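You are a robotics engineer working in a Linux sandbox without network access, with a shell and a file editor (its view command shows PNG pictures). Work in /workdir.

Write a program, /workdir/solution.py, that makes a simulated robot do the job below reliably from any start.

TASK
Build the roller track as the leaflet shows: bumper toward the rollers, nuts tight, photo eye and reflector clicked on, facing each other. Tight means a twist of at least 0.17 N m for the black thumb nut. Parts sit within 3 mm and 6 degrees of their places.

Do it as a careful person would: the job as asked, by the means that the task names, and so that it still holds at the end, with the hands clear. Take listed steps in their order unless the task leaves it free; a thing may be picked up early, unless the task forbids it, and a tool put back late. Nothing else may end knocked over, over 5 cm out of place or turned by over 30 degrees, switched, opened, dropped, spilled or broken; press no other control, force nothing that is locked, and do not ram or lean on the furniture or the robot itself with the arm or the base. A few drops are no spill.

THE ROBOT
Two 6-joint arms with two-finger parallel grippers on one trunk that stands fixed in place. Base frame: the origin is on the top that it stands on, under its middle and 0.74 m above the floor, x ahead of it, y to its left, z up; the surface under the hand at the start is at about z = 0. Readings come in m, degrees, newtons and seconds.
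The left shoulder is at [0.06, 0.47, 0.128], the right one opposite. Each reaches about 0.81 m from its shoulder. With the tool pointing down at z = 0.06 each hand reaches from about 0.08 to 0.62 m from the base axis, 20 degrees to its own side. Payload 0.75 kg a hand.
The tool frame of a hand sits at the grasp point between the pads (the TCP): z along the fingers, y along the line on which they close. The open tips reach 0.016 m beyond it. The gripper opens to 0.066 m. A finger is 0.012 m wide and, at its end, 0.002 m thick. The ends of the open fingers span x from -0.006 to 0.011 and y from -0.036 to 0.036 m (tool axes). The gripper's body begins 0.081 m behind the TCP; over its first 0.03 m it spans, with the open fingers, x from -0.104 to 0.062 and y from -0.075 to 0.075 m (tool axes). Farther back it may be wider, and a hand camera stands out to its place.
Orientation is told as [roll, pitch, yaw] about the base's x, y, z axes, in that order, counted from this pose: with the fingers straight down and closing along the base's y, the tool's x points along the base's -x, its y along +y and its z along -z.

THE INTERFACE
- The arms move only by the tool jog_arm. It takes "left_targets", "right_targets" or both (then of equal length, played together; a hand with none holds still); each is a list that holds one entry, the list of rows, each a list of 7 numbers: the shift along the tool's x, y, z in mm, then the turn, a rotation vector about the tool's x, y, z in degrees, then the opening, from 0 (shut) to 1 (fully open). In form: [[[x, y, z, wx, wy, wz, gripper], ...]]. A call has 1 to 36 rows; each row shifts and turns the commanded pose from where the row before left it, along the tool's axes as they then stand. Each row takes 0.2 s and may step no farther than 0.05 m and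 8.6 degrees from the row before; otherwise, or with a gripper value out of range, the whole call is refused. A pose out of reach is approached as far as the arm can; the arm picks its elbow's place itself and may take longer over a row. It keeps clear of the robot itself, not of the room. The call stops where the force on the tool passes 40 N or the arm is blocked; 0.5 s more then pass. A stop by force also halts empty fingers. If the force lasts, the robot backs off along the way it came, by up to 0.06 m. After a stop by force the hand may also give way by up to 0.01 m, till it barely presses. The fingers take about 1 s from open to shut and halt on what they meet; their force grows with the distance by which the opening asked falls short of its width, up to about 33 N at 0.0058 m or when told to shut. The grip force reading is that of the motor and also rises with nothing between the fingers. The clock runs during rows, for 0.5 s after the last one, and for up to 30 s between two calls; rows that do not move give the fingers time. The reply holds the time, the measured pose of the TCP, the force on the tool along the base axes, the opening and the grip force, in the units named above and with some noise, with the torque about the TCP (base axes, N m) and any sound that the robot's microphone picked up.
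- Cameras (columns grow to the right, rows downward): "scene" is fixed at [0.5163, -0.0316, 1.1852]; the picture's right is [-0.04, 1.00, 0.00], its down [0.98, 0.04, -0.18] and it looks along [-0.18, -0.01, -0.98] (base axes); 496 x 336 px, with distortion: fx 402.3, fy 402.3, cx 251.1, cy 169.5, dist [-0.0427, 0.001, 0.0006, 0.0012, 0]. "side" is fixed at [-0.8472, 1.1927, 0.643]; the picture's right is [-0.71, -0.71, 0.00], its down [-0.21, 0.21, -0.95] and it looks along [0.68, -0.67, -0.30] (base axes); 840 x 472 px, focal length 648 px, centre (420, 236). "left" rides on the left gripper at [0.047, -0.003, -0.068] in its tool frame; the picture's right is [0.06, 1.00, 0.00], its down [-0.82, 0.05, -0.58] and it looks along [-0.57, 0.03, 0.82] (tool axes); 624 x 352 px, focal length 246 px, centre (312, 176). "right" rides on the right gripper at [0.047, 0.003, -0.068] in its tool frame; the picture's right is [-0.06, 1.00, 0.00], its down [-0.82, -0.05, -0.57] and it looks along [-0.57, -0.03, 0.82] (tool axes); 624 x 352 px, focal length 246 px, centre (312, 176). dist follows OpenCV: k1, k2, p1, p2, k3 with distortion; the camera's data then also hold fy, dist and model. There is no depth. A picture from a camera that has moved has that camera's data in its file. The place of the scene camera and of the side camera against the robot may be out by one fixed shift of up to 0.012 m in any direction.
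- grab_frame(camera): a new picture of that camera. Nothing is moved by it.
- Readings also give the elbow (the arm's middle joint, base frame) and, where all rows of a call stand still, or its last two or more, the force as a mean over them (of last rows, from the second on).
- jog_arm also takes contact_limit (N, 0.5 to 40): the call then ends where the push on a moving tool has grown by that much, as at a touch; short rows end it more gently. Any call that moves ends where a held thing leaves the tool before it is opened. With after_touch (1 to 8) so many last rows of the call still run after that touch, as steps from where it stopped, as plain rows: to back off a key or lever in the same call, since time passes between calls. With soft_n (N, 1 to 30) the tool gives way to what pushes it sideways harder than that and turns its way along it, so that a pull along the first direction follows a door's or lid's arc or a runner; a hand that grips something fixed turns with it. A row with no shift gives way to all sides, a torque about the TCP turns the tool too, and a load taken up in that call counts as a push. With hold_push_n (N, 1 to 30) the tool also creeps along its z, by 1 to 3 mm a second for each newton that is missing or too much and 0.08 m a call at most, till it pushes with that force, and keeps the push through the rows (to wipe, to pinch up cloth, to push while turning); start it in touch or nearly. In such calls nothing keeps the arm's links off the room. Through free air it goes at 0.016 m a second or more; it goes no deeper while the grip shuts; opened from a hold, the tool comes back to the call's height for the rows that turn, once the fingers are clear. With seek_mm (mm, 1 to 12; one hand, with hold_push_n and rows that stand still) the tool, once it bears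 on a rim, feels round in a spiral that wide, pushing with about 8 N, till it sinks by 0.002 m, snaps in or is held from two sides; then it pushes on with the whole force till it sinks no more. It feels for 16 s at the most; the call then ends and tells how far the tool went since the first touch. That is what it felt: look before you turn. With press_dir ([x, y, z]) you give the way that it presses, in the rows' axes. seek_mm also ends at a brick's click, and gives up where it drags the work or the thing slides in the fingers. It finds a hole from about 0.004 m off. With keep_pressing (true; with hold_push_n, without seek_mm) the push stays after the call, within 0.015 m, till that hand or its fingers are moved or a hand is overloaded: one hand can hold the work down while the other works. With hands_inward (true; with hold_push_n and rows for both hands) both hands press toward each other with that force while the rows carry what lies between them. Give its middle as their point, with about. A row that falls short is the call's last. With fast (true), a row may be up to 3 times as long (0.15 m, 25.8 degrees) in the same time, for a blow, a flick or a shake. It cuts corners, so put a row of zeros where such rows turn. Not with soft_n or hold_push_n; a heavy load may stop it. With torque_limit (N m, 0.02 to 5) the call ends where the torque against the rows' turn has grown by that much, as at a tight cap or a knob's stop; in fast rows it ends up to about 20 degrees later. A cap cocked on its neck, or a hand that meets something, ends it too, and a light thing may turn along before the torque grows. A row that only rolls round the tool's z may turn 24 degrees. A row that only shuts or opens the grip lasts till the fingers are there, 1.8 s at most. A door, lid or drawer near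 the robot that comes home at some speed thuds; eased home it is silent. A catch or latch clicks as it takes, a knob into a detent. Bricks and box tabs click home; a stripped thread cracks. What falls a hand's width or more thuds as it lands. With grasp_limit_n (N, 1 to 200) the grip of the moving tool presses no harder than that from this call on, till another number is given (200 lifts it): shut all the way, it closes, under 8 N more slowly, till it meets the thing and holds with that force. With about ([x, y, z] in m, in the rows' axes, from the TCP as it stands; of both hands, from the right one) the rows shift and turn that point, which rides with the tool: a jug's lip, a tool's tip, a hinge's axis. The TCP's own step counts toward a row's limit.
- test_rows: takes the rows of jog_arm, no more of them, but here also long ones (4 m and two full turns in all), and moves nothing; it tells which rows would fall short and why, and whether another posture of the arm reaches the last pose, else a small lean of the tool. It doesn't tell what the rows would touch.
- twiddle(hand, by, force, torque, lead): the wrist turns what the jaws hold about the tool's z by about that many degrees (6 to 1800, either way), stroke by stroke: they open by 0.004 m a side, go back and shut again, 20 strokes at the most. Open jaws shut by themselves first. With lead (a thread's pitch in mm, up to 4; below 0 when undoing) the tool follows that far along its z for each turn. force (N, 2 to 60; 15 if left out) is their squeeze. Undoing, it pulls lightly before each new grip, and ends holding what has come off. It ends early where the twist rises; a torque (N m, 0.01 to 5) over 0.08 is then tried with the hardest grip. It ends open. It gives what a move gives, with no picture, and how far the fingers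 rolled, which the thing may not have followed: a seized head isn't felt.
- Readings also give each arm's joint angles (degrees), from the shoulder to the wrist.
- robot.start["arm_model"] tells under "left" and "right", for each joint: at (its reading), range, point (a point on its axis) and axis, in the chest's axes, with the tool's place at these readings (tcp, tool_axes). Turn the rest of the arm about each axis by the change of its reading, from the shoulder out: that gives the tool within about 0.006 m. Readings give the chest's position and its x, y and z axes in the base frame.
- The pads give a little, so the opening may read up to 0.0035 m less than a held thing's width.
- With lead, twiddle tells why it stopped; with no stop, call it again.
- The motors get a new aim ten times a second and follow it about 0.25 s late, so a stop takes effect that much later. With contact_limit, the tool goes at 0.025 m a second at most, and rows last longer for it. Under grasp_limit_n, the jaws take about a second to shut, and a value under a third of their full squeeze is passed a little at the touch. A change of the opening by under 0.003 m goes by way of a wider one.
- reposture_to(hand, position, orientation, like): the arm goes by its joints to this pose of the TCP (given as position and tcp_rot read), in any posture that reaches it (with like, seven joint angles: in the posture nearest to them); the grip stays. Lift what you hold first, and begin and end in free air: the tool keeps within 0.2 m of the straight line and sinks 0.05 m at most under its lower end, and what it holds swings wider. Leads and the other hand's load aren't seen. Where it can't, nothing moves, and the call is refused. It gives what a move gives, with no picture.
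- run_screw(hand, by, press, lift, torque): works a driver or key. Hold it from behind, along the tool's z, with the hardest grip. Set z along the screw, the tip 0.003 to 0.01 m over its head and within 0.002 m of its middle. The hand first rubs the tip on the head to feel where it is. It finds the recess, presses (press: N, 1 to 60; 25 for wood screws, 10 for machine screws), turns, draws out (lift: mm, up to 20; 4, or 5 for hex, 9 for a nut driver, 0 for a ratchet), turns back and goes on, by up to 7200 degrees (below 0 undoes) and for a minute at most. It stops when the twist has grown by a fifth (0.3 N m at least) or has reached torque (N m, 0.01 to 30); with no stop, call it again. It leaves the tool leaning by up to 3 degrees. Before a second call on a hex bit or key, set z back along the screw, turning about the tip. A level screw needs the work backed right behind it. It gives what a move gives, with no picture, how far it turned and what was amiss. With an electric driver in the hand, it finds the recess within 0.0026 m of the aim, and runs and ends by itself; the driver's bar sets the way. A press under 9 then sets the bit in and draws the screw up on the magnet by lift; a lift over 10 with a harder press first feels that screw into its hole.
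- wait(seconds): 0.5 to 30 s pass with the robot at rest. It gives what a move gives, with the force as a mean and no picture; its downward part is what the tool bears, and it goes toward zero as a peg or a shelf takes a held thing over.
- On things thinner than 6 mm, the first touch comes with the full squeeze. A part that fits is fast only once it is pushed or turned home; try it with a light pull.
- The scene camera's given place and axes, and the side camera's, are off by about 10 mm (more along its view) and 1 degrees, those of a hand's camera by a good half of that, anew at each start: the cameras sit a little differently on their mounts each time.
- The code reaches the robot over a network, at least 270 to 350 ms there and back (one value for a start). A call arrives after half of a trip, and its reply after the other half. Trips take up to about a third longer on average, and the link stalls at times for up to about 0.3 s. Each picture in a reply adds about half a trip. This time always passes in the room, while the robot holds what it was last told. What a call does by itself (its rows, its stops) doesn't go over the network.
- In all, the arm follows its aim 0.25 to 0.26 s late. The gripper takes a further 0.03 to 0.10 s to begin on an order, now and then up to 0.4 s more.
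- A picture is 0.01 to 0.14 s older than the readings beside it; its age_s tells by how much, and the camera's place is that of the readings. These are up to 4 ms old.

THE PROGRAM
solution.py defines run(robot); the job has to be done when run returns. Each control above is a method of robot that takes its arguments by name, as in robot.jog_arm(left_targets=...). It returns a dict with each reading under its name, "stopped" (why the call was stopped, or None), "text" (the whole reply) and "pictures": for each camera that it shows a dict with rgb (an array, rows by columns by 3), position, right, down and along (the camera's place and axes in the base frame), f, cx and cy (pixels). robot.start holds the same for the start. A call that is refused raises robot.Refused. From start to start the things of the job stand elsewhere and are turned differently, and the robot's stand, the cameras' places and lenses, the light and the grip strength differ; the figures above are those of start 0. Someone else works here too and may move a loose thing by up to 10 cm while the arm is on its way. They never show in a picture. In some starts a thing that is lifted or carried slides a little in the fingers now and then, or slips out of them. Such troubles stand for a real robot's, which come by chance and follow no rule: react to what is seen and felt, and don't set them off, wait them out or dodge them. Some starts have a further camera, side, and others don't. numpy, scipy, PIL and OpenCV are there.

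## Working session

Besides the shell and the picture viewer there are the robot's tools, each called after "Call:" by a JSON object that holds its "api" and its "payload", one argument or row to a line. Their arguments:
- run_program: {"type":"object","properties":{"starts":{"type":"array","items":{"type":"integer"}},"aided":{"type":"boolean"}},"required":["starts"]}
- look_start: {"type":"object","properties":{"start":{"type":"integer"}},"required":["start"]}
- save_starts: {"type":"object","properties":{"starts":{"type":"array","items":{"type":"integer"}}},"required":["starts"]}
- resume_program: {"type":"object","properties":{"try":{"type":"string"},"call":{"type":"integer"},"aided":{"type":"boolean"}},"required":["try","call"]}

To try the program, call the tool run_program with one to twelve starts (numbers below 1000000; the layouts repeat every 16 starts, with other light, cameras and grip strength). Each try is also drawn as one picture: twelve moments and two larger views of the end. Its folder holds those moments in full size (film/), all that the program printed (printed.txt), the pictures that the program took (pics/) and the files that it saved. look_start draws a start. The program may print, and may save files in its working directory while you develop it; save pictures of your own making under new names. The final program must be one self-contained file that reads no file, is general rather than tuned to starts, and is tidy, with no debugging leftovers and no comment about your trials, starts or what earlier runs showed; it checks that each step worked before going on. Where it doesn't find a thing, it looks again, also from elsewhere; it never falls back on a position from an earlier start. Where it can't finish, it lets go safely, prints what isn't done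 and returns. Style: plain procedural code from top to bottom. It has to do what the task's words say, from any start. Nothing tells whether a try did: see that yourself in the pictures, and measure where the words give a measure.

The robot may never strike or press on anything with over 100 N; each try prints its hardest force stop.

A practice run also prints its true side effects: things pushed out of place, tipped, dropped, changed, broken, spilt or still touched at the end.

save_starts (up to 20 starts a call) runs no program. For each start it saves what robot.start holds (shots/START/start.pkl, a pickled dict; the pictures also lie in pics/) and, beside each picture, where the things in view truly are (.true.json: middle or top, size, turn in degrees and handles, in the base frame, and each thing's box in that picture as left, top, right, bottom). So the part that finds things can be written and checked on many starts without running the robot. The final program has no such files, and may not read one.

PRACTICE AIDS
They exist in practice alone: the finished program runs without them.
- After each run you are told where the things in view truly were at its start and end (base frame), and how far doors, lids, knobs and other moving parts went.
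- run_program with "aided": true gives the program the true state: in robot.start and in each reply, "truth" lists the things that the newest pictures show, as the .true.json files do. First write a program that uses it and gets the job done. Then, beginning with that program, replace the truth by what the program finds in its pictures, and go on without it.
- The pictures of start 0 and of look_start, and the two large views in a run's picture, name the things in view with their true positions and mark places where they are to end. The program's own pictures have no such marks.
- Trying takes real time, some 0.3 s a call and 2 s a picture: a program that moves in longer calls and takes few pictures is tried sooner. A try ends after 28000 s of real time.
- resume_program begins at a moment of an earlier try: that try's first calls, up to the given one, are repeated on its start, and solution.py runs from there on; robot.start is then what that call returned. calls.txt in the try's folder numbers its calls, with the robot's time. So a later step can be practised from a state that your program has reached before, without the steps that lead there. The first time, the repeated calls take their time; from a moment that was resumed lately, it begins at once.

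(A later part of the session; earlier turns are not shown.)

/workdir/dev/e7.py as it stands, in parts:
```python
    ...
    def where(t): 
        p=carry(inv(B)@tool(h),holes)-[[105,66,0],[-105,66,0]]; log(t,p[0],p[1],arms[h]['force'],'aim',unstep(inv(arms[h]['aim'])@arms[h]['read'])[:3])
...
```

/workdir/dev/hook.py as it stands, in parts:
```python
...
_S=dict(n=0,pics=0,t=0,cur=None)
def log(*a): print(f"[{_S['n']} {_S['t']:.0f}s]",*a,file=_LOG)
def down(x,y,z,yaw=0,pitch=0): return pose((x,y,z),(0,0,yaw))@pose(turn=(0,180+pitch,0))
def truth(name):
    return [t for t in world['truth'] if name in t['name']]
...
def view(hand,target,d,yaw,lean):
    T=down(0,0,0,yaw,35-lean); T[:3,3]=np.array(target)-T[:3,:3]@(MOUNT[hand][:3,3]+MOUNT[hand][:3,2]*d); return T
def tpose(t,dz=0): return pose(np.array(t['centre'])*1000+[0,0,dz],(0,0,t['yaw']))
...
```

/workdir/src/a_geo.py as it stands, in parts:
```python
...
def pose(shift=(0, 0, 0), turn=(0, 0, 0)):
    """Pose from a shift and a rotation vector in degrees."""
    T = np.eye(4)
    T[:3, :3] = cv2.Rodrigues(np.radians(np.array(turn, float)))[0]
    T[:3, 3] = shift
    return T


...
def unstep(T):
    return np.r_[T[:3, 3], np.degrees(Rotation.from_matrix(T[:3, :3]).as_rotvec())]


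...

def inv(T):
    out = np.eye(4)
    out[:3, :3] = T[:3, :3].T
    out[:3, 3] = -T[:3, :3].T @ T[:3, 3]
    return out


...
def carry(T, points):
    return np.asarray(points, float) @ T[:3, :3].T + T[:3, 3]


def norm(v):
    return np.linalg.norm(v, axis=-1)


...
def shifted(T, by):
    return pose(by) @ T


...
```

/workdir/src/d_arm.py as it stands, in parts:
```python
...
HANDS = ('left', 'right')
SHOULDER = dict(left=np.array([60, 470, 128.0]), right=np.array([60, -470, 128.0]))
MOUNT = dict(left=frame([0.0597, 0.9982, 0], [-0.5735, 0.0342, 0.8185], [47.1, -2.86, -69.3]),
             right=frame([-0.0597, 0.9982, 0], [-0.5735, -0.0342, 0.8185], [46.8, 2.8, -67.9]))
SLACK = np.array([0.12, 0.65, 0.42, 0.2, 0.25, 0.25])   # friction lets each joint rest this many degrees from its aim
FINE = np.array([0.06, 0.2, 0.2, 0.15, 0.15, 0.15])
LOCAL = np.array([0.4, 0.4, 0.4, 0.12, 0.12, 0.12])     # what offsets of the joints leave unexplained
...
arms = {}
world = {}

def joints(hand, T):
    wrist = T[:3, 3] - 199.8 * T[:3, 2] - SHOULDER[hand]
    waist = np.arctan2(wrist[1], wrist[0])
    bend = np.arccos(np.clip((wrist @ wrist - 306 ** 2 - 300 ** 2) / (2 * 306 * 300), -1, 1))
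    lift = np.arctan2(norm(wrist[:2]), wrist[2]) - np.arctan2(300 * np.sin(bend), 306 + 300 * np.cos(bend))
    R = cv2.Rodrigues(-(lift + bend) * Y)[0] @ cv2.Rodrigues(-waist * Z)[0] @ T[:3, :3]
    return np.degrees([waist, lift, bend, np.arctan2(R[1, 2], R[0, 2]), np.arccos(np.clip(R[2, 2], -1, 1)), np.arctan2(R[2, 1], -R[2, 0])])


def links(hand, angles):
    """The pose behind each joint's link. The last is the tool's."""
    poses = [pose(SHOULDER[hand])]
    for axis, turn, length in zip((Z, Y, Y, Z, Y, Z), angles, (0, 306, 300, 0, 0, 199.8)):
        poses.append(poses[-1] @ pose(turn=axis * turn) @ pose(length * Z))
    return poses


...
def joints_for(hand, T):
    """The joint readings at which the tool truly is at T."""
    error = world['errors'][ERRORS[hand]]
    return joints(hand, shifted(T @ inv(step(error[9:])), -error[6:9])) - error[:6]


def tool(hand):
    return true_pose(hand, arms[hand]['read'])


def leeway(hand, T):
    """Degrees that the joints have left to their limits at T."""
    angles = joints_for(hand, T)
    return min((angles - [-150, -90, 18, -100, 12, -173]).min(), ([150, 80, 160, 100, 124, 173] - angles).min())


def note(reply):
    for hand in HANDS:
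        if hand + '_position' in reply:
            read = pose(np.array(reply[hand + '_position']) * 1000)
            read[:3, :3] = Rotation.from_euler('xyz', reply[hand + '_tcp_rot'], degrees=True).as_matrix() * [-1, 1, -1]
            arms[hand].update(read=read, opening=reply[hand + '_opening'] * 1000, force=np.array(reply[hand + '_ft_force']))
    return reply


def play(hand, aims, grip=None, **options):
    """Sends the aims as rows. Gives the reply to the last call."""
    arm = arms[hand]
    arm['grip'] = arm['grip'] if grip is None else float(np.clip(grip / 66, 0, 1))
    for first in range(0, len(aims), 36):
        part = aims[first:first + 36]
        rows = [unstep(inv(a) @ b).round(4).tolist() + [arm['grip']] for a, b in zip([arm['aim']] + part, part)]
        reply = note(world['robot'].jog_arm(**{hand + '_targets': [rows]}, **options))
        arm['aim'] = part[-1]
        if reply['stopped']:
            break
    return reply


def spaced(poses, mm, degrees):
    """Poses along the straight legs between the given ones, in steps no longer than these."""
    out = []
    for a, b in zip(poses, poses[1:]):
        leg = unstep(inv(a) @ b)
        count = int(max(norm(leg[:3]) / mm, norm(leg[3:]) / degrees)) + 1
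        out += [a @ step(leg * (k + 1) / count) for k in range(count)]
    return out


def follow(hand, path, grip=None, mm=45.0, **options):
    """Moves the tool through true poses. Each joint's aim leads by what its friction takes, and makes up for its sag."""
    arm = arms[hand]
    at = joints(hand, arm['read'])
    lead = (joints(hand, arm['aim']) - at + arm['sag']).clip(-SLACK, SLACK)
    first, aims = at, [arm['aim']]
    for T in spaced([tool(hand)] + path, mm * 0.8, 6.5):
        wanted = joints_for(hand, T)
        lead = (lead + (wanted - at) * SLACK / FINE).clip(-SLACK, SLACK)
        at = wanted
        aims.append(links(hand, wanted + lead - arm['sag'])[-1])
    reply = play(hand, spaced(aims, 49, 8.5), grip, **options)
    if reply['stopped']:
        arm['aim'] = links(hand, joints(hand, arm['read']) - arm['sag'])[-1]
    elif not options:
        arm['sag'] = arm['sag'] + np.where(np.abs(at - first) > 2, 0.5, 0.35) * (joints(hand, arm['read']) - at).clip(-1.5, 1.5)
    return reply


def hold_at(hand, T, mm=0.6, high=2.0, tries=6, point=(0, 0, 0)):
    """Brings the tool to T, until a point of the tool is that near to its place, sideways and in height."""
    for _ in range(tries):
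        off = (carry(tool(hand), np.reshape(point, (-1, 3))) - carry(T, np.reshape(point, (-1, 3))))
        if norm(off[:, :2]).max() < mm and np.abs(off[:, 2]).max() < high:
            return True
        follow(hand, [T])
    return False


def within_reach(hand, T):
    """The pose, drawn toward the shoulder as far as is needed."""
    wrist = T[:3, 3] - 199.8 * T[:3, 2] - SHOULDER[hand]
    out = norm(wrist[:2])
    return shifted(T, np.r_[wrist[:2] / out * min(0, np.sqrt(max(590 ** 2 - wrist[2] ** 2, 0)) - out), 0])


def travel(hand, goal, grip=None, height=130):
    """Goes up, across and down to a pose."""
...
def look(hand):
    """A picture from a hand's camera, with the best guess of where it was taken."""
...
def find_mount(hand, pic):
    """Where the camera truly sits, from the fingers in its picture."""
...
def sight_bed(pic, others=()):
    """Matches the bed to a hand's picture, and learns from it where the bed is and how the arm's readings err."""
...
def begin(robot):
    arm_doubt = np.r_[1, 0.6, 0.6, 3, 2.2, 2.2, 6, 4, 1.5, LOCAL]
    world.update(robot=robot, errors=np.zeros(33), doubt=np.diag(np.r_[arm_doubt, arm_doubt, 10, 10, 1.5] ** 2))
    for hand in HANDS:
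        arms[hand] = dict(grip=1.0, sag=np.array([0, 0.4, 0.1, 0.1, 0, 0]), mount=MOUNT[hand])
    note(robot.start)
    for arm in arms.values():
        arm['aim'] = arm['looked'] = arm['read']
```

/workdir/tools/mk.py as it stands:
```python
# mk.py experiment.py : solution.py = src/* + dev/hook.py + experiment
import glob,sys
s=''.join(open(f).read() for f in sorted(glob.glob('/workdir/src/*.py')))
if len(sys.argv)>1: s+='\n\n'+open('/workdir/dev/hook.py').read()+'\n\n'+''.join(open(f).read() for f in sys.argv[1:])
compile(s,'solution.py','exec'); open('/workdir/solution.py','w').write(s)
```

```bash
cd /workdir
python - <<'EOF'
s=open('src/d_arm.py').read()
i=s.index('def joints(hand, T):'); j=s.index('def links(')
s=s[:i]+'''def joints(hand, T):
    """Waist, shoulder, elbow and the three wrist joints, for one pose or many."""
    wrist = T[..., :3, 3] - 199.8 * T[..., :3, 2] - SHOULDER[hand]
    waist = np.arctan2(wrist[..., 1], wrist[..., 0])
    bend = np.arccos(np.clip((norm(wrist) ** 2 - 306 ** 2 - 300 ** 2) / (2 * 306 * 300), -1, 1))
    lift = np.arctan2(norm(wrist[..., :2]), wrist[..., 2]) - np.arctan2(300 * np.sin(bend), 306 + 300 * np.cos(bend))
    across = np.stack([-np.sin(waist), np.cos(waist), 0 * waist], -1)
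    forearm = np.stack([np.sin(lift + bend) * np.cos(waist), np.sin(lift + bend) * np.sin(waist), np.cos(lift + bend)], -1)
    R = np.stack([np.cross(across, forearm), across, forearm], -2) @ T[..., :3, :3]
    return np.degrees(np.stack([waist, lift, bend, np.arctan2(R[..., 1, 2], R[..., 0, 2]), np.arccos(np.clip(R[..., 2, 2], -1, 1)),
                                np.arctan2(R[..., 2, 1], -R[..., 2, 0])], -1))


'''+s[j:]
i=s.index('def leeway('); j=s.index('def note(')
s=s[:i]+'''def strain(hand, T):
    """Zero for an easy pose, growing toward the limits of the joints, and endless beyond them."""
    angles = joints_for(hand, T)
    left = np.minimum(angles - [-160, -85, 20, -100, 15, -168], [160, 78, 158, 100, 122, 168] - angles)
    return np.where(left.min(-1) < 0, np.inf, (np.maximum(0, 1 - left / [10, 10, 30, 40, 12, 30]) ** 2).sum(-1))


'''+s[j:]
s=s.replace("SLACK = np.array([0.12, 0.65, 0.42, 0.2, 0.25, 0.25])","SLACK = np.array([0.18, 0.64, 0.46, 0.13, 0.2, 0.18])")
s=s.replace("FINE = np.array([0.06, 0.2, 0.2, 0.15, 0.15, 0.15])","SHAKE = np.array([0.1, 0.17, 0.17, 0.12, 0.17, 0.17])   # and each move ends about this far off")
i=s.index('def play('); j=s.index('def spaced(')
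s=s[:i]+'''def play(hand, aims, grip=None, **options):
    """Sends the aims as rows. Gives the reply to the last call."""
    arm = arms[hand]
    arm['grip'] = arm['grip'] if grip is None else float(np.clip(grip / 66, 0, 1))
    for first in range(0, len(aims), 36):
        part = aims[first:first + 36]
        rows = [unstep(inv(a) @ b).round(4).tolist() + [arm['grip']] for a, b in zip([arm['aim']] + part, part)]
        reply = note(world['robot'].jog_arm(**{hand + '_targets': [rows]}, **options))
        arm['aim'] = part[-1]
        if reply['stopped'] or 'hold_push_n' in options:
            lose_aim(hand)
            break
    return reply


def lose_aim(hand):
    """After a stop, or a move that the robot steered itself, the aim is about where the tool is."""
    arms[hand].update(aim=arms[hand]['read'], sag=0.5 * SAG, sag_doubt=SLACK ** 2)


'''+s[j:]
i=s.index('def follow('); j=s.index('def hold_at(')
s=s[:i]+'''def follow(hand, path, grip=None, mm=45.0, free=True, **options):
    """Moves the tool through true poses. Each joint's aim leads by what its friction takes, and makes up for its sag."""
    arm = arms[hand]
    first = at = joints(hand, arm['read'])
    lead, aims = np.zeros(6), [arm['aim']]
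    for T in spaced([tool(hand)] + path, mm * 0.8, 6.5):
        wanted = joints_for(hand, T)
        lead = (lead + (wanted - at) * SLACK / SHAKE).clip(-SLACK, SLACK)
        at = wanted
        aims.append(links(hand, wanted + lead - arm['sag'])[-1])
    reply = play(hand, spaced(aims, 49, 8.5), grip, **options)
    if free and not reply['stopped']:
        doubt = arm['sag_doubt'] + SHAKE ** 2 * (0.06 + np.abs(at - first).max() / 15)
        gain = doubt / (doubt + SHAKE ** 2)
        arm['sag'] = arm['sag'] + gain * (joints(hand, arm['read']) - at).clip(-2, 2)
        arm['sag_doubt'] = doubt * (1 - gain)
    return reply


'''+s[j:]
s=s.replace("LOCAL = ","SAG = np.array([0, 0.4, 0.2, 0, 0, 0])\nLOCAL = ",1)
s=s.replace("arms[hand] = dict(grip=1.0, sag=np.array([0, 0.4, 0.1, 0.1, 0, 0]), mount=MOUNT[hand])","arms[hand] = dict(grip=1.0, mount=MOUNT[hand], holds=None)")
s=s.replace("""    for arm in arms.values():
        arm['aim'] = arm['looked'] = arm['read']
""","""    for hand in HANDS:
        lose_aim(hand)
        arms[hand]['looked'] = arms[hand]['read']
""")
s=s.replace("world.update(robot=robot,","world.update(robot=robot, things=[],")
open('src/d_arm.py','w').write(s)
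s=open('src/a_geo.py').read()
s=s.replace('''def inv(T):
    out = np.eye(4)
    out[:3, :3] = T[:3, :3].T
    out[:3, 3] = -T[:3, :3].T @ T[:3, 3]
    return out
''','''def inv(T):
    return np.linalg.inv(T)
''')
open('src/a_geo.py','w').write(s)
EOF
cat > dev/e9.py <<'EOF'
@dev
def run(robot):
    begin(robot)
    world['bed']=tpose(truth('bed')[0],-33)@pose((-13.5,0,0)); B=world['bed']
    for h,s in (('right',-1),('left',1)):
        travel(h,down(250,s*400,250))
    for h,s in (('right',-1),('left',1)):
        for k,(x,yaw,lean) in enumerate(((-40,-s*40,10),(60,-s*110,20),(-40,s*20,20))):
            T=view(h,carry(B,(x,s*40,20)),230,yaw,lean); travel(h,within_reach(h,T)); pic=look(h)
            if k==0: log('mount',find_mount(h,pic),unstep(inv(MOUNT[h])@arms[h]['mount'])); pic=look(h)
            sight_bed(pic)
        travel(h,down(250,s*400,250))
    h='left'; rng=np.random.default_rng(0)
    for n in range(6):
        G=down(300+rng.normal()*30,30+rng.normal()*30,130,-30+rng.normal()*20); e=[]
        for k in range(5): follow(h,[G]); e.append(unstep(inv(G)@tool(h))[[0,1,2,5]])
        G=shifted(G,(0,0,-8)); follow(h,[G],mm=3); e.append(unstep(inv(G)@tool(h))[[0,1,2,5]])
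        log(*[v.round(1) for v in e])
    for yaw,lean,d in ((0,25,120),(90,30,120),(-80,30,120),(170,20,130),(40,45,130),(0,-15,200)):
        T=view(h,(215,265,20),d,yaw,lean); log(_S['pics']+1,strain(h,T))
        if np.isfinite(strain(h,T)): travel(h,T); look(h)
    travel(h,down(250,60,200,-90)); play(h,[arms[h]['aim']],20)
    for yaw in (0,90):
        travel(h,down(250,60,200,-yaw)); travel('right',down(250,-200,160,90,-35)); look('right'); travel('right',down(220,-250,160,90,-10))
    travel(h,down(250,400,250),66)
    for T in (view('right',(300,-330,8),330,0,0),view('right',(300,-330,8),260,90,10),view('right',(300,-330,8),260,-90,10),view('right',(560,0,80),300,45,60),view('right',(-30,0,50),300,130,45)):
        log(_S['pics']+1,strain('right',T))
        if np.isfinite(strain('right',T)): travel('right',T); look('right')
EOF
python tools/mk.py dev/e9.py
```

```text
(no output)
```

Call:
{"api": "run_program", "payload": {
  "starts": [0],
  "aided": true
}}

```text
start 0: the program ran to its end; ended at 205 s after 89 calls; force stops 0; side effects: none; picture: runs/012_start0/film.png
truly, at the start (base frame, m): roller track bed middle [0.335, -0.007, 0.033], turned 9.0 degrees; white bearing strip middle [0.426, 0.314, 0.018], turned 178.0 degrees; teal guide rail middle [0.36, 0.393, 0.014], turned 0.0 degrees; white bearing strip middle [0.458, 0.251, 0.018], turned 0.0 degrees; teal guide rail middle [0.36, 0.348, 0.014], turned 0.0 degrees; steel roller middle [0.275, -0.299, 0.018], turned -110.0 degrees; steel roller middle [0.201, -0.189, 0.01], turned 85.0 degrees; steel roller middle [0.573, -0.467, 0.01], turned 151.0 degrees; steel roller middle [0.371, -0.294, 0.018], turned 0.0 degrees; steel roller middle [0.56, -0.332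, 0.01], turned -57.0 degrees; steel roller middle [0.446, -0.519, 0.01], turned -173.0 degrees; orange brake roller middle [0.074, -0.285, 0.01], turned 172.0 degrees; orange brake roller middle [0.411, -0.171, 0.014], turned 178.0 degrees; yellow end stop middle [0.426, 0.208, 0.034], turned -90.0 degrees; black thumb nut middle [0.207, -0.469, 0.007], turned 162.0 degrees; black thumb nut middle [0.321, -0.222, 0.015], turned -150.0 degrees
truly, at the end (base frame, m): roller track bed middle [0.335, -0.007, 0.033], turned 9.0 degrees; white bearing strip middle [0.426, 0.314, 0.018], turned 178.0 degrees; teal guide rail middle [0.36, 0.393, 0.014], turned 0.0 degrees; white bearing strip middle [0.458, 0.251, 0.018], turned 0.0 degrees; teal guide rail middle [0.36, 0.348, 0.014], turned 0.0 degrees; steel roller middle [0.275, -0.299, 0.018], turned -110.0 degrees; steel roller middle [0.201, -0.189, 0.01], turned 85.0 degrees; steel roller middle [0.573, -0.467, 0.01], turned 151.0 degrees; steel roller middle [0.371, -0.294, 0.018], turned 0.0 degrees; steel roller middle [0.56, -0.332, 0.01], turned -57.0 degrees; steel roller middle [0.446, -0.519, 0.01], turned -173.0 degrees; orange brake roller middle [0.074, -0.285, 0.01], turned 172.0 degrees; orange brake roller middle [0.411, -0.171, 0.014], turned 178.0 degrees; yellow end stop middle [0.426, 0.208, 0.034], turned -90.0 degrees; black thumb nut middle [0.207, -0.469, 0.007], turned 162.0 degrees; black thumb nut middle [0.321, -0.222, 0.015], turned -150.0 degrees
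```

```bash
cd /workdir && cat runs/012*/log.txt; ls runs/012*/
```

```text
[4 9s] mount 0.917348339049215 [ 1.13  2.11 -6.4  -0.29 -0.4  -0.08]
[5 9s]   p2 BED m0.64 n995 [-3.39 -2.49 -0.64 -0.17  1.2   0.23] sd [0.3 0.1 0.4 0.3 0.2 0.1] 0.6s
[7 15s]   p3 BED m0.62 n917 [ 1.5   0.98 -0.17  0.48 -0.25  0.11] sd [0.3 0.4 0.8 0.4 0.3 0.1] 0.1s
[9 21s]   p4 BED m0.65 n881 [-0.56  0.58 -0.26  0.14 -0.   -0.05] sd [0.2 0.1 0.4 0.5 0.2 0.1] 0.1s
[12 29s] mount 0.8846875347661327 [ 2.33  0.09  9.27 -0.44  0.16 -0.26]
[13 29s]   p6 BED m0.66 n666 [ 4.76 -8.22 -0.7  -0.49 -3.96 -0.22] sd [0.3 0.2 0.4 0.3 0.3 0.1] 0.4s
[15 34s]   p7 BED m0.65 n1056 [ 0.48  0.46  0.13 -0.27 -0.27 -0.27] sd [0.2 0.3 0.5 0.3 0.2 0.1] 0.1s
[17 41s]   p8 BED m0.63 n1066 [ 0.02 -0.19 -0.2  -0.01  0.03 -0.  ] sd [0.2 0.1 0.3 0.3 0.1 0.1] 0.1s
[24 54s] [ 4.5 -2.3  8.4 -0. ] [-1.1  0.4  4.8 -0.1] [-0.5  0.1  0.8  0. ] [-0.3 -0.8 -3.1 -0. ] [-1.1  0.5 -0.9 -0. ] [-1.1 -0.3 -0.1 -0. ]
[30 61s] [ 0.5 -0.2  1.6  0.2] [-0.9  0.8 -2.   0.1] [-0.6  0.5  0.7 -0.2] [0.2 0.3 0.6 0.1] [-0.5 -0.4 -0.1  0.1] [0.1 0.4 1.5 0.1]
[36 68s] [-1.4  1.4  0.3 -0.4] [ 0.1 -1.1  0.8  0.3] [ 0.2 -0.  -0.  -0. ] [-0.1 -0.3 -0.9 -0.1] [0.1 0.  0.3 0. ] [ 0.5 -0.2 -1.5  0.1]
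[42 75s] [ 2.  -3.2 -1.2  0.6] [-2.5  2.9 -0.1 -0.5] [-0.2  0.1  0.7  0.1] [-0.2  0.1  0.6  0. ] [ 0.  -0.3  0.4  0. ] [-0.6 -0.1 -1.4 -0.2]
[48 82s] [-0.  -1.7  2.7 -0.2] [ 0.6  1.5 -0.7  0.2] [-0.4  0.1 -1.1  0.2] [ 0.4  0.2  1.2 -0.3] [ 0.7  0.2 -2.5 -0.1] [-0.   0.2 -0.3  0.3]
[54 90s] [-0.8  2.2  1.4 -0.2] [ 0.1 -0.5 -0.9 -0.1] [-0.  -0.5 -0.2  0.2] [ 1.3  0.4  0.6 -0.1] [ 0.8 -0.4 -1.2 -0.1] [-0.1  0.2 -0.8 -0.1]
[54 90s] 9 0.0
[56 93s] 10 0.011316057649234991
[58 99s] 11 0.0
[60 107s] 12 0.00041878140850573213
[62 116s] 13 0.0
[65 126s] 14 0.0
[78 166s] 17 0.9831694182154466
[80 171s] 18 0.0
[82 178s] 19 0.0
[85 190s] 20 0.0
[87 198s] 21 0.0
calls.txt
film
film.png
log.txt
p001.pkl
p002.pkl
p003.pkl
p004.pkl
p005.pkl
p006.pkl
p007.pkl
p008.pkl
p009.pkl
p010.pkl
p011.pkl
p012.pkl
p013.pkl
p014.pkl
p015.pkl
p016.pkl
p017.pkl
p018.pkl
p019.pkl
p020.pkl
p021.pkl
pics
printed.txt
solution.py
```

```bash
cd /workdir; wc -l src/* dev/* tools/*; ls runs
```

```text
   143 src/a_geo.py
    49 src/b_shapes.py
   225 src/c_see.py
   202 src/d_arm.py
    44 dev/bed.pkl
    25 dev/bed.py
    43 dev/e1.py
    16 dev/e2.py
    16 dev/e3.py
    17 dev/e4.py
    16 dev/e5.py
    33 dev/e6.py
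    17 dev/e7.py
    13 dev/e8.py
    28 dev/e9.py
    45 dev/fing.py
    53 dev/hook.py
   840 dev/kin.pkl
    24 dev/kin.py
    25 dev/kin2.py
    33 dev/kin3.py
    48 dev/parts.py
    49 dev/x0.py
    70 tools/dv.py
    12 tools/grid.py
     5 tools/mk.py
    11 tools/plot.py
    10 tools/sheet.py
    15 tools/show.py
     8 tools/tr.py
     6 tools/up.py
  2141 total
002_start0
003_start0
004_start13
004_start15
004_start3
004_start4
005_start13
005_start4
006_start0
007_start0
008_start0
009_start0
010_start0
011_start0
011_start4
012_start0
```

```bash
cd /workdir; cat src/a_geo.py src/b_shapes.py
```

```text
"""Builds the roller track: strips, rollers, end stop, guide rails, nuts, photo eye and reflector.

Lengths are in mm and poses are 4 x 4 matrices. The readings of the arms are degrees off, so every
grip and every fit is aimed by matching the edges of a model of the part to a hand camera's picture.
"""
import cv2
import numpy as np
from scipy.optimize import least_squares
from scipy.spatial import ConvexHull
from scipy.spatial.transform import Rotation

cv2.setNumThreads(1)
X, Y, Z = np.eye(3)


# ---------------------------------------------------------------- poses

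def pose(shift=(0, 0, 0), turn=(0, 0, 0)):
    """Pose from a shift and a rotation vector in degrees."""
    T = np.eye(4)
    T[:3, :3] = cv2.Rodrigues(np.radians(np.array(turn, float)))[0]
    T[:3, 3] = shift
    return T


def step(v):
    return pose(v[:3], v[3:])


def unstep(T):
    return np.r_[T[:3, 3], np.degrees(Rotation.from_matrix(T[:3, :3]).as_rotvec())]


def frame(x, z, origin):
    """Pose with the given z axis, and with its x axis as near to x as can be."""
    z = unit(z)
    y = unit(np.cross(z, x))
    T = np.eye(4)
    T[:3] = np.c_[np.cross(y, z), y, z, origin]
    return T


def inv(T):
    return np.linalg.inv(T)


def adjoint(T):
    """Takes small steps from the frame of T to the frame that T is given in."""
    R = T[:3, :3]
    return np.block([[R, np.radians(np.cross(T[:3, 3], R.T).T)], [0 * R, R]])


def carry(T, points):
    return np.asarray(points, float) @ T[:3, :3].T + T[:3, 3]


def norm(v):
    return np.linalg.norm(v, axis=-1)


def unit(v):
    return np.asarray(v, float) / (norm(v)[..., None] + 1e-12)


def angle(a, b):
    return np.degrees(np.arccos(np.clip(unit(a) @ unit(b), -1, 1)))


def heading(v):
    return np.degrees(np.arctan2(v[1], v[0]))


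def shifted(T, by):
    return pose(by) @ T


def turned(T, turn, about):
    return pose(about, turn) @ pose(-np.asarray(about, float)) @ T


# ---------------------------------------------------------------- shapes
# A shape holds points on its edges (place, tangent and the normals of the two faces that meet there),
# tubes, whose outline depends on the view, and convex solids, which hide what lies behind them.

def solid(corners):
    corners = np.array(corners, float)
    planes = np.unique(ConvexHull(corners).equations.round(4), axis=0)
    return dict(edges=[], tubes=[], solids=[(corners, planes)])


def edge(a, b, n1, n2, gap=2.0):
    a, b = np.array(a, float), np.array(b, float)
    count = max(1, int(norm(b - a) / gap + 0.37))
    places = a + np.outer((np.arange(count) + 0.5) / count, b - a)
    return dict(edges=[np.c_[places, np.tile(np.r_[unit(b - a), n1, n2], (count, 1))]], tubes=[], solids=[])


def join(*shapes):
    return {key: [item for shape in shapes for item in shape[key]] for key in ('edges', 'tubes', 'solids')}


def moved(shape, T):
    R = T[:3, :3]
    return dict(edges=[np.c_[carry(T, e[:, :3]), (e[:, 3:].reshape(-1, 3) @ R.T).reshape(-1, 9)] for e in shape['edges']],
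                tubes=[(carry(T, a), carry(T, b), r) for a, b, r in shape['tubes']],
                solids=[(carry(T, corners), planes @ inv(T)) for corners, planes in shape['solids']])


def prism(profile, y0, y1, foot=True):
    """Edges of a profile, given counterclockwise in x and z, drawn out along y."""
    points = [np.array([x, 0.0, z]) for x, z in profile]
    sides = list(zip(points, points[1:] + points[:1]))
    normals = [unit(np.cross(Y, b - a)) for a, b in sides]
    pieces = []
    for i, (a, b) in enumerate(sides):
        if foot or normals[i][2] > -0.9:
            pieces += [edge(a + y * Y, b + y * Y, normals[i], side * Y) for y, side in ((y0, -1), (y1, 1))]
        if foot or min(normals[i][2], normals[i - 1][2]) > -0.9:
            pieces.append(edge(a + y0 * Y, a + y1 * Y, normals[i], normals[i - 1]))
    return join(*pieces)


def block(xs, ys, zs):
    return solid([(x, y, z) for x in xs for y in ys for z in zs])


def box(xs, ys, zs, foot=True):
    (x0, x1), (y0, y1), (z0, z1) = sorted(xs), sorted(ys), sorted(zs)
    return join(prism([(x0, z0), (x1, z0), (x1, z1), (x0, z1)], y0, y1, foot), block(xs, ys, zs))


def ring(x, y, z, radius, up=1, outer=1):
    turn = np.linspace(0, 2 * np.pi, int(8 + 3.3 * radius), endpoint=False)
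    out = np.c_[np.cos(turn), np.sin(turn), 0 * turn]
    points = np.c_[[x, y, z] + radius * out, np.cross(Z, out), np.tile(up * Z, (len(out), 1)), out if outer else 0 * out]
    return dict(edges=[points], tubes=[], solids=[])


def cylinder(x, y, radius, z0, z1, foot=True):
    turn = np.linspace(0, 2 * np.pi, 12, endpoint=False)
    body = solid([(x + radius * np.cos(t), y + radius * np.sin(t), z) for t in turn for z in (z0, z1)])
    body['tubes'] = [(np.array([x, y, z0], float), np.array([x, y, z1], float), radius)]
    return join(body, ring(x, y, z1, radius), *([ring(x, y, z0, radius, -1)] if foot else []))


def fingers(opening):
    """The fingers and the gripper's front in the tool's frame."""
    blade = [(8.4, 0, 16), (-1.2, 0, 16), (8.4, 1.9, 16), (-1.2, 1.9, 16), (-32, 8.6, -68), (-32, 38, -68),
             (19.5, 25.6, -38.8), (18.5, 5.6, -38.8), (19.5, 38, -68), (18.5, 8.6, -68)]
    root = [(x, y, z) for x, z in ((15, -37), (22, -44), (26, -49), (27.5, -54), (27, -75), (15, -75)) for y in (6, 36)]
    return join(*(solid([(x, side * (opening / 2 + y), z) for x, y, z in part]) for part in (blade, root) for side in (-1, 1)))


def finger_edges(opening):
    lines = [((8.4, 0, 16), (-1.2, 0, 16), 0.8), ((-1.2, 0, 16), (-25.7, 6.8, -50.8), 2), ((8.4, 1.9, 16), (19.5, 25.6, -38.8), 2)]
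    return join(*(edge(*[(x, side * (opening / 2 + y), z) for x, y, z in (a, b)], X, -Z, gap) for a, b, gap in lines for side in (-1, 1)))


def bed_shape():
    """The origin lies on the table amid the four studs, and x points to the end stop."""
    pieces = [box((-150, 176.7), (-75.3, 75.3), (0.3, 9.4))]
    for side in (-1, 1):
        post = [(151, 59), (158.3, 59), (158.3, 68.7), (165.5, 68.7), (165.5, 59), (172.8, 59), (172.8, 74.8), (151, 74.8)]
        pieces += [box((-142.4, 142.4), (58 * side, 72 * side), (9.4, 18.1), False),
                   box((28, 56), (75.3 * side, 109 * side), (0.3, 9)),
                   cylinder(42, 97 * side, 7, 9, 36.7), cylinder(42, 97 * side, 3.75, 36.7, 45.5),
                   cylinder(-105, 65 * side, 2.7, 18, 66), cylinder(105, 65 * side, 2.7, 18, 66),
                   moved(prism([(x, y * side) for x, y in post[::side]], -42, -9.4), pose(turn=(-90, 0, 0))),
                   block((151, 158.3), (59 * side, 74.8 * side), (9, 42)), block((165.5, 172.8), (59 * side, 74.8 * side), (9, 42)),
                   block((158.3, 165.5), (68.7 * side, 74.8 * side), (9, 42))]
    return join(*pieces)


def strip_shape():
    notches = 35 * (np.arange(8) - 3.5)
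    profile = [(-142.5, 0), (142.5, 0), (142.5, 20)]
    for x in notches[::-1]:
        profile += [(x + 5.5, 20), (x + 3.7, 18), (x + 3.7, 9), (x - 3.7, 9), (x - 3.7, 18), (x - 5.5, 20)]
    teeth = zip(np.r_[-142.5, notches + 3.7], np.r_[notches - 3.7, 142.5])
    return join(prism(profile + [(-142.5, 20)], -7, 7), block((-142.5, 142.5), (-7, 7), (0, 9)),
                *(solid([(x, y, z) for x, z in ((a, 9), (b, 9), (a, 18), (b, 18), (a + 1.8, 20), (b - 1.8, 20)) for y in (-7, 7)]) for a, b in teeth),
                *(ring(x, 0, z, 3.3, up, 0) for x in (-105, 105) for z, up in ((0, -1), (20, 1))))


ALONG_X = pose(turn=(0, 90, 0))
BED = bed_shape()
STRIP = strip_shape()
RAIL = join(box((-142.5, 142.5), (-7, 7), (0, 12)), *(ring(x, 0, z, 3.3, up, 0) for x in (-105, 105) for z, up in ((0, -1), (12, 1))))
ROLLER = join(moved(cylinder(0, 0, 10, -54, 54), ALONG_X), *(moved(cylinder(0, 0, 3, 54, 69, False), pose(turn=(0, a, 0))) for a in (90, -90)))
STOP = join(box((-68, 68), (-3, 3), (0, 52)), box((-40, 40), (3, 9), (33.2, 47)))
NUT = join(cylinder(0, 0, 11.6, 4, 13), ring(0, 0, 13, 3.15, 1, 0))
EYE = join(box((-9.8, 9.8), (-12.7, 12.7), (0, 35.6)), moved(cylinder(0, 0, 7, 9.8, 12.8), pose((0, 0, 26)) @ ALONG_X))
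```

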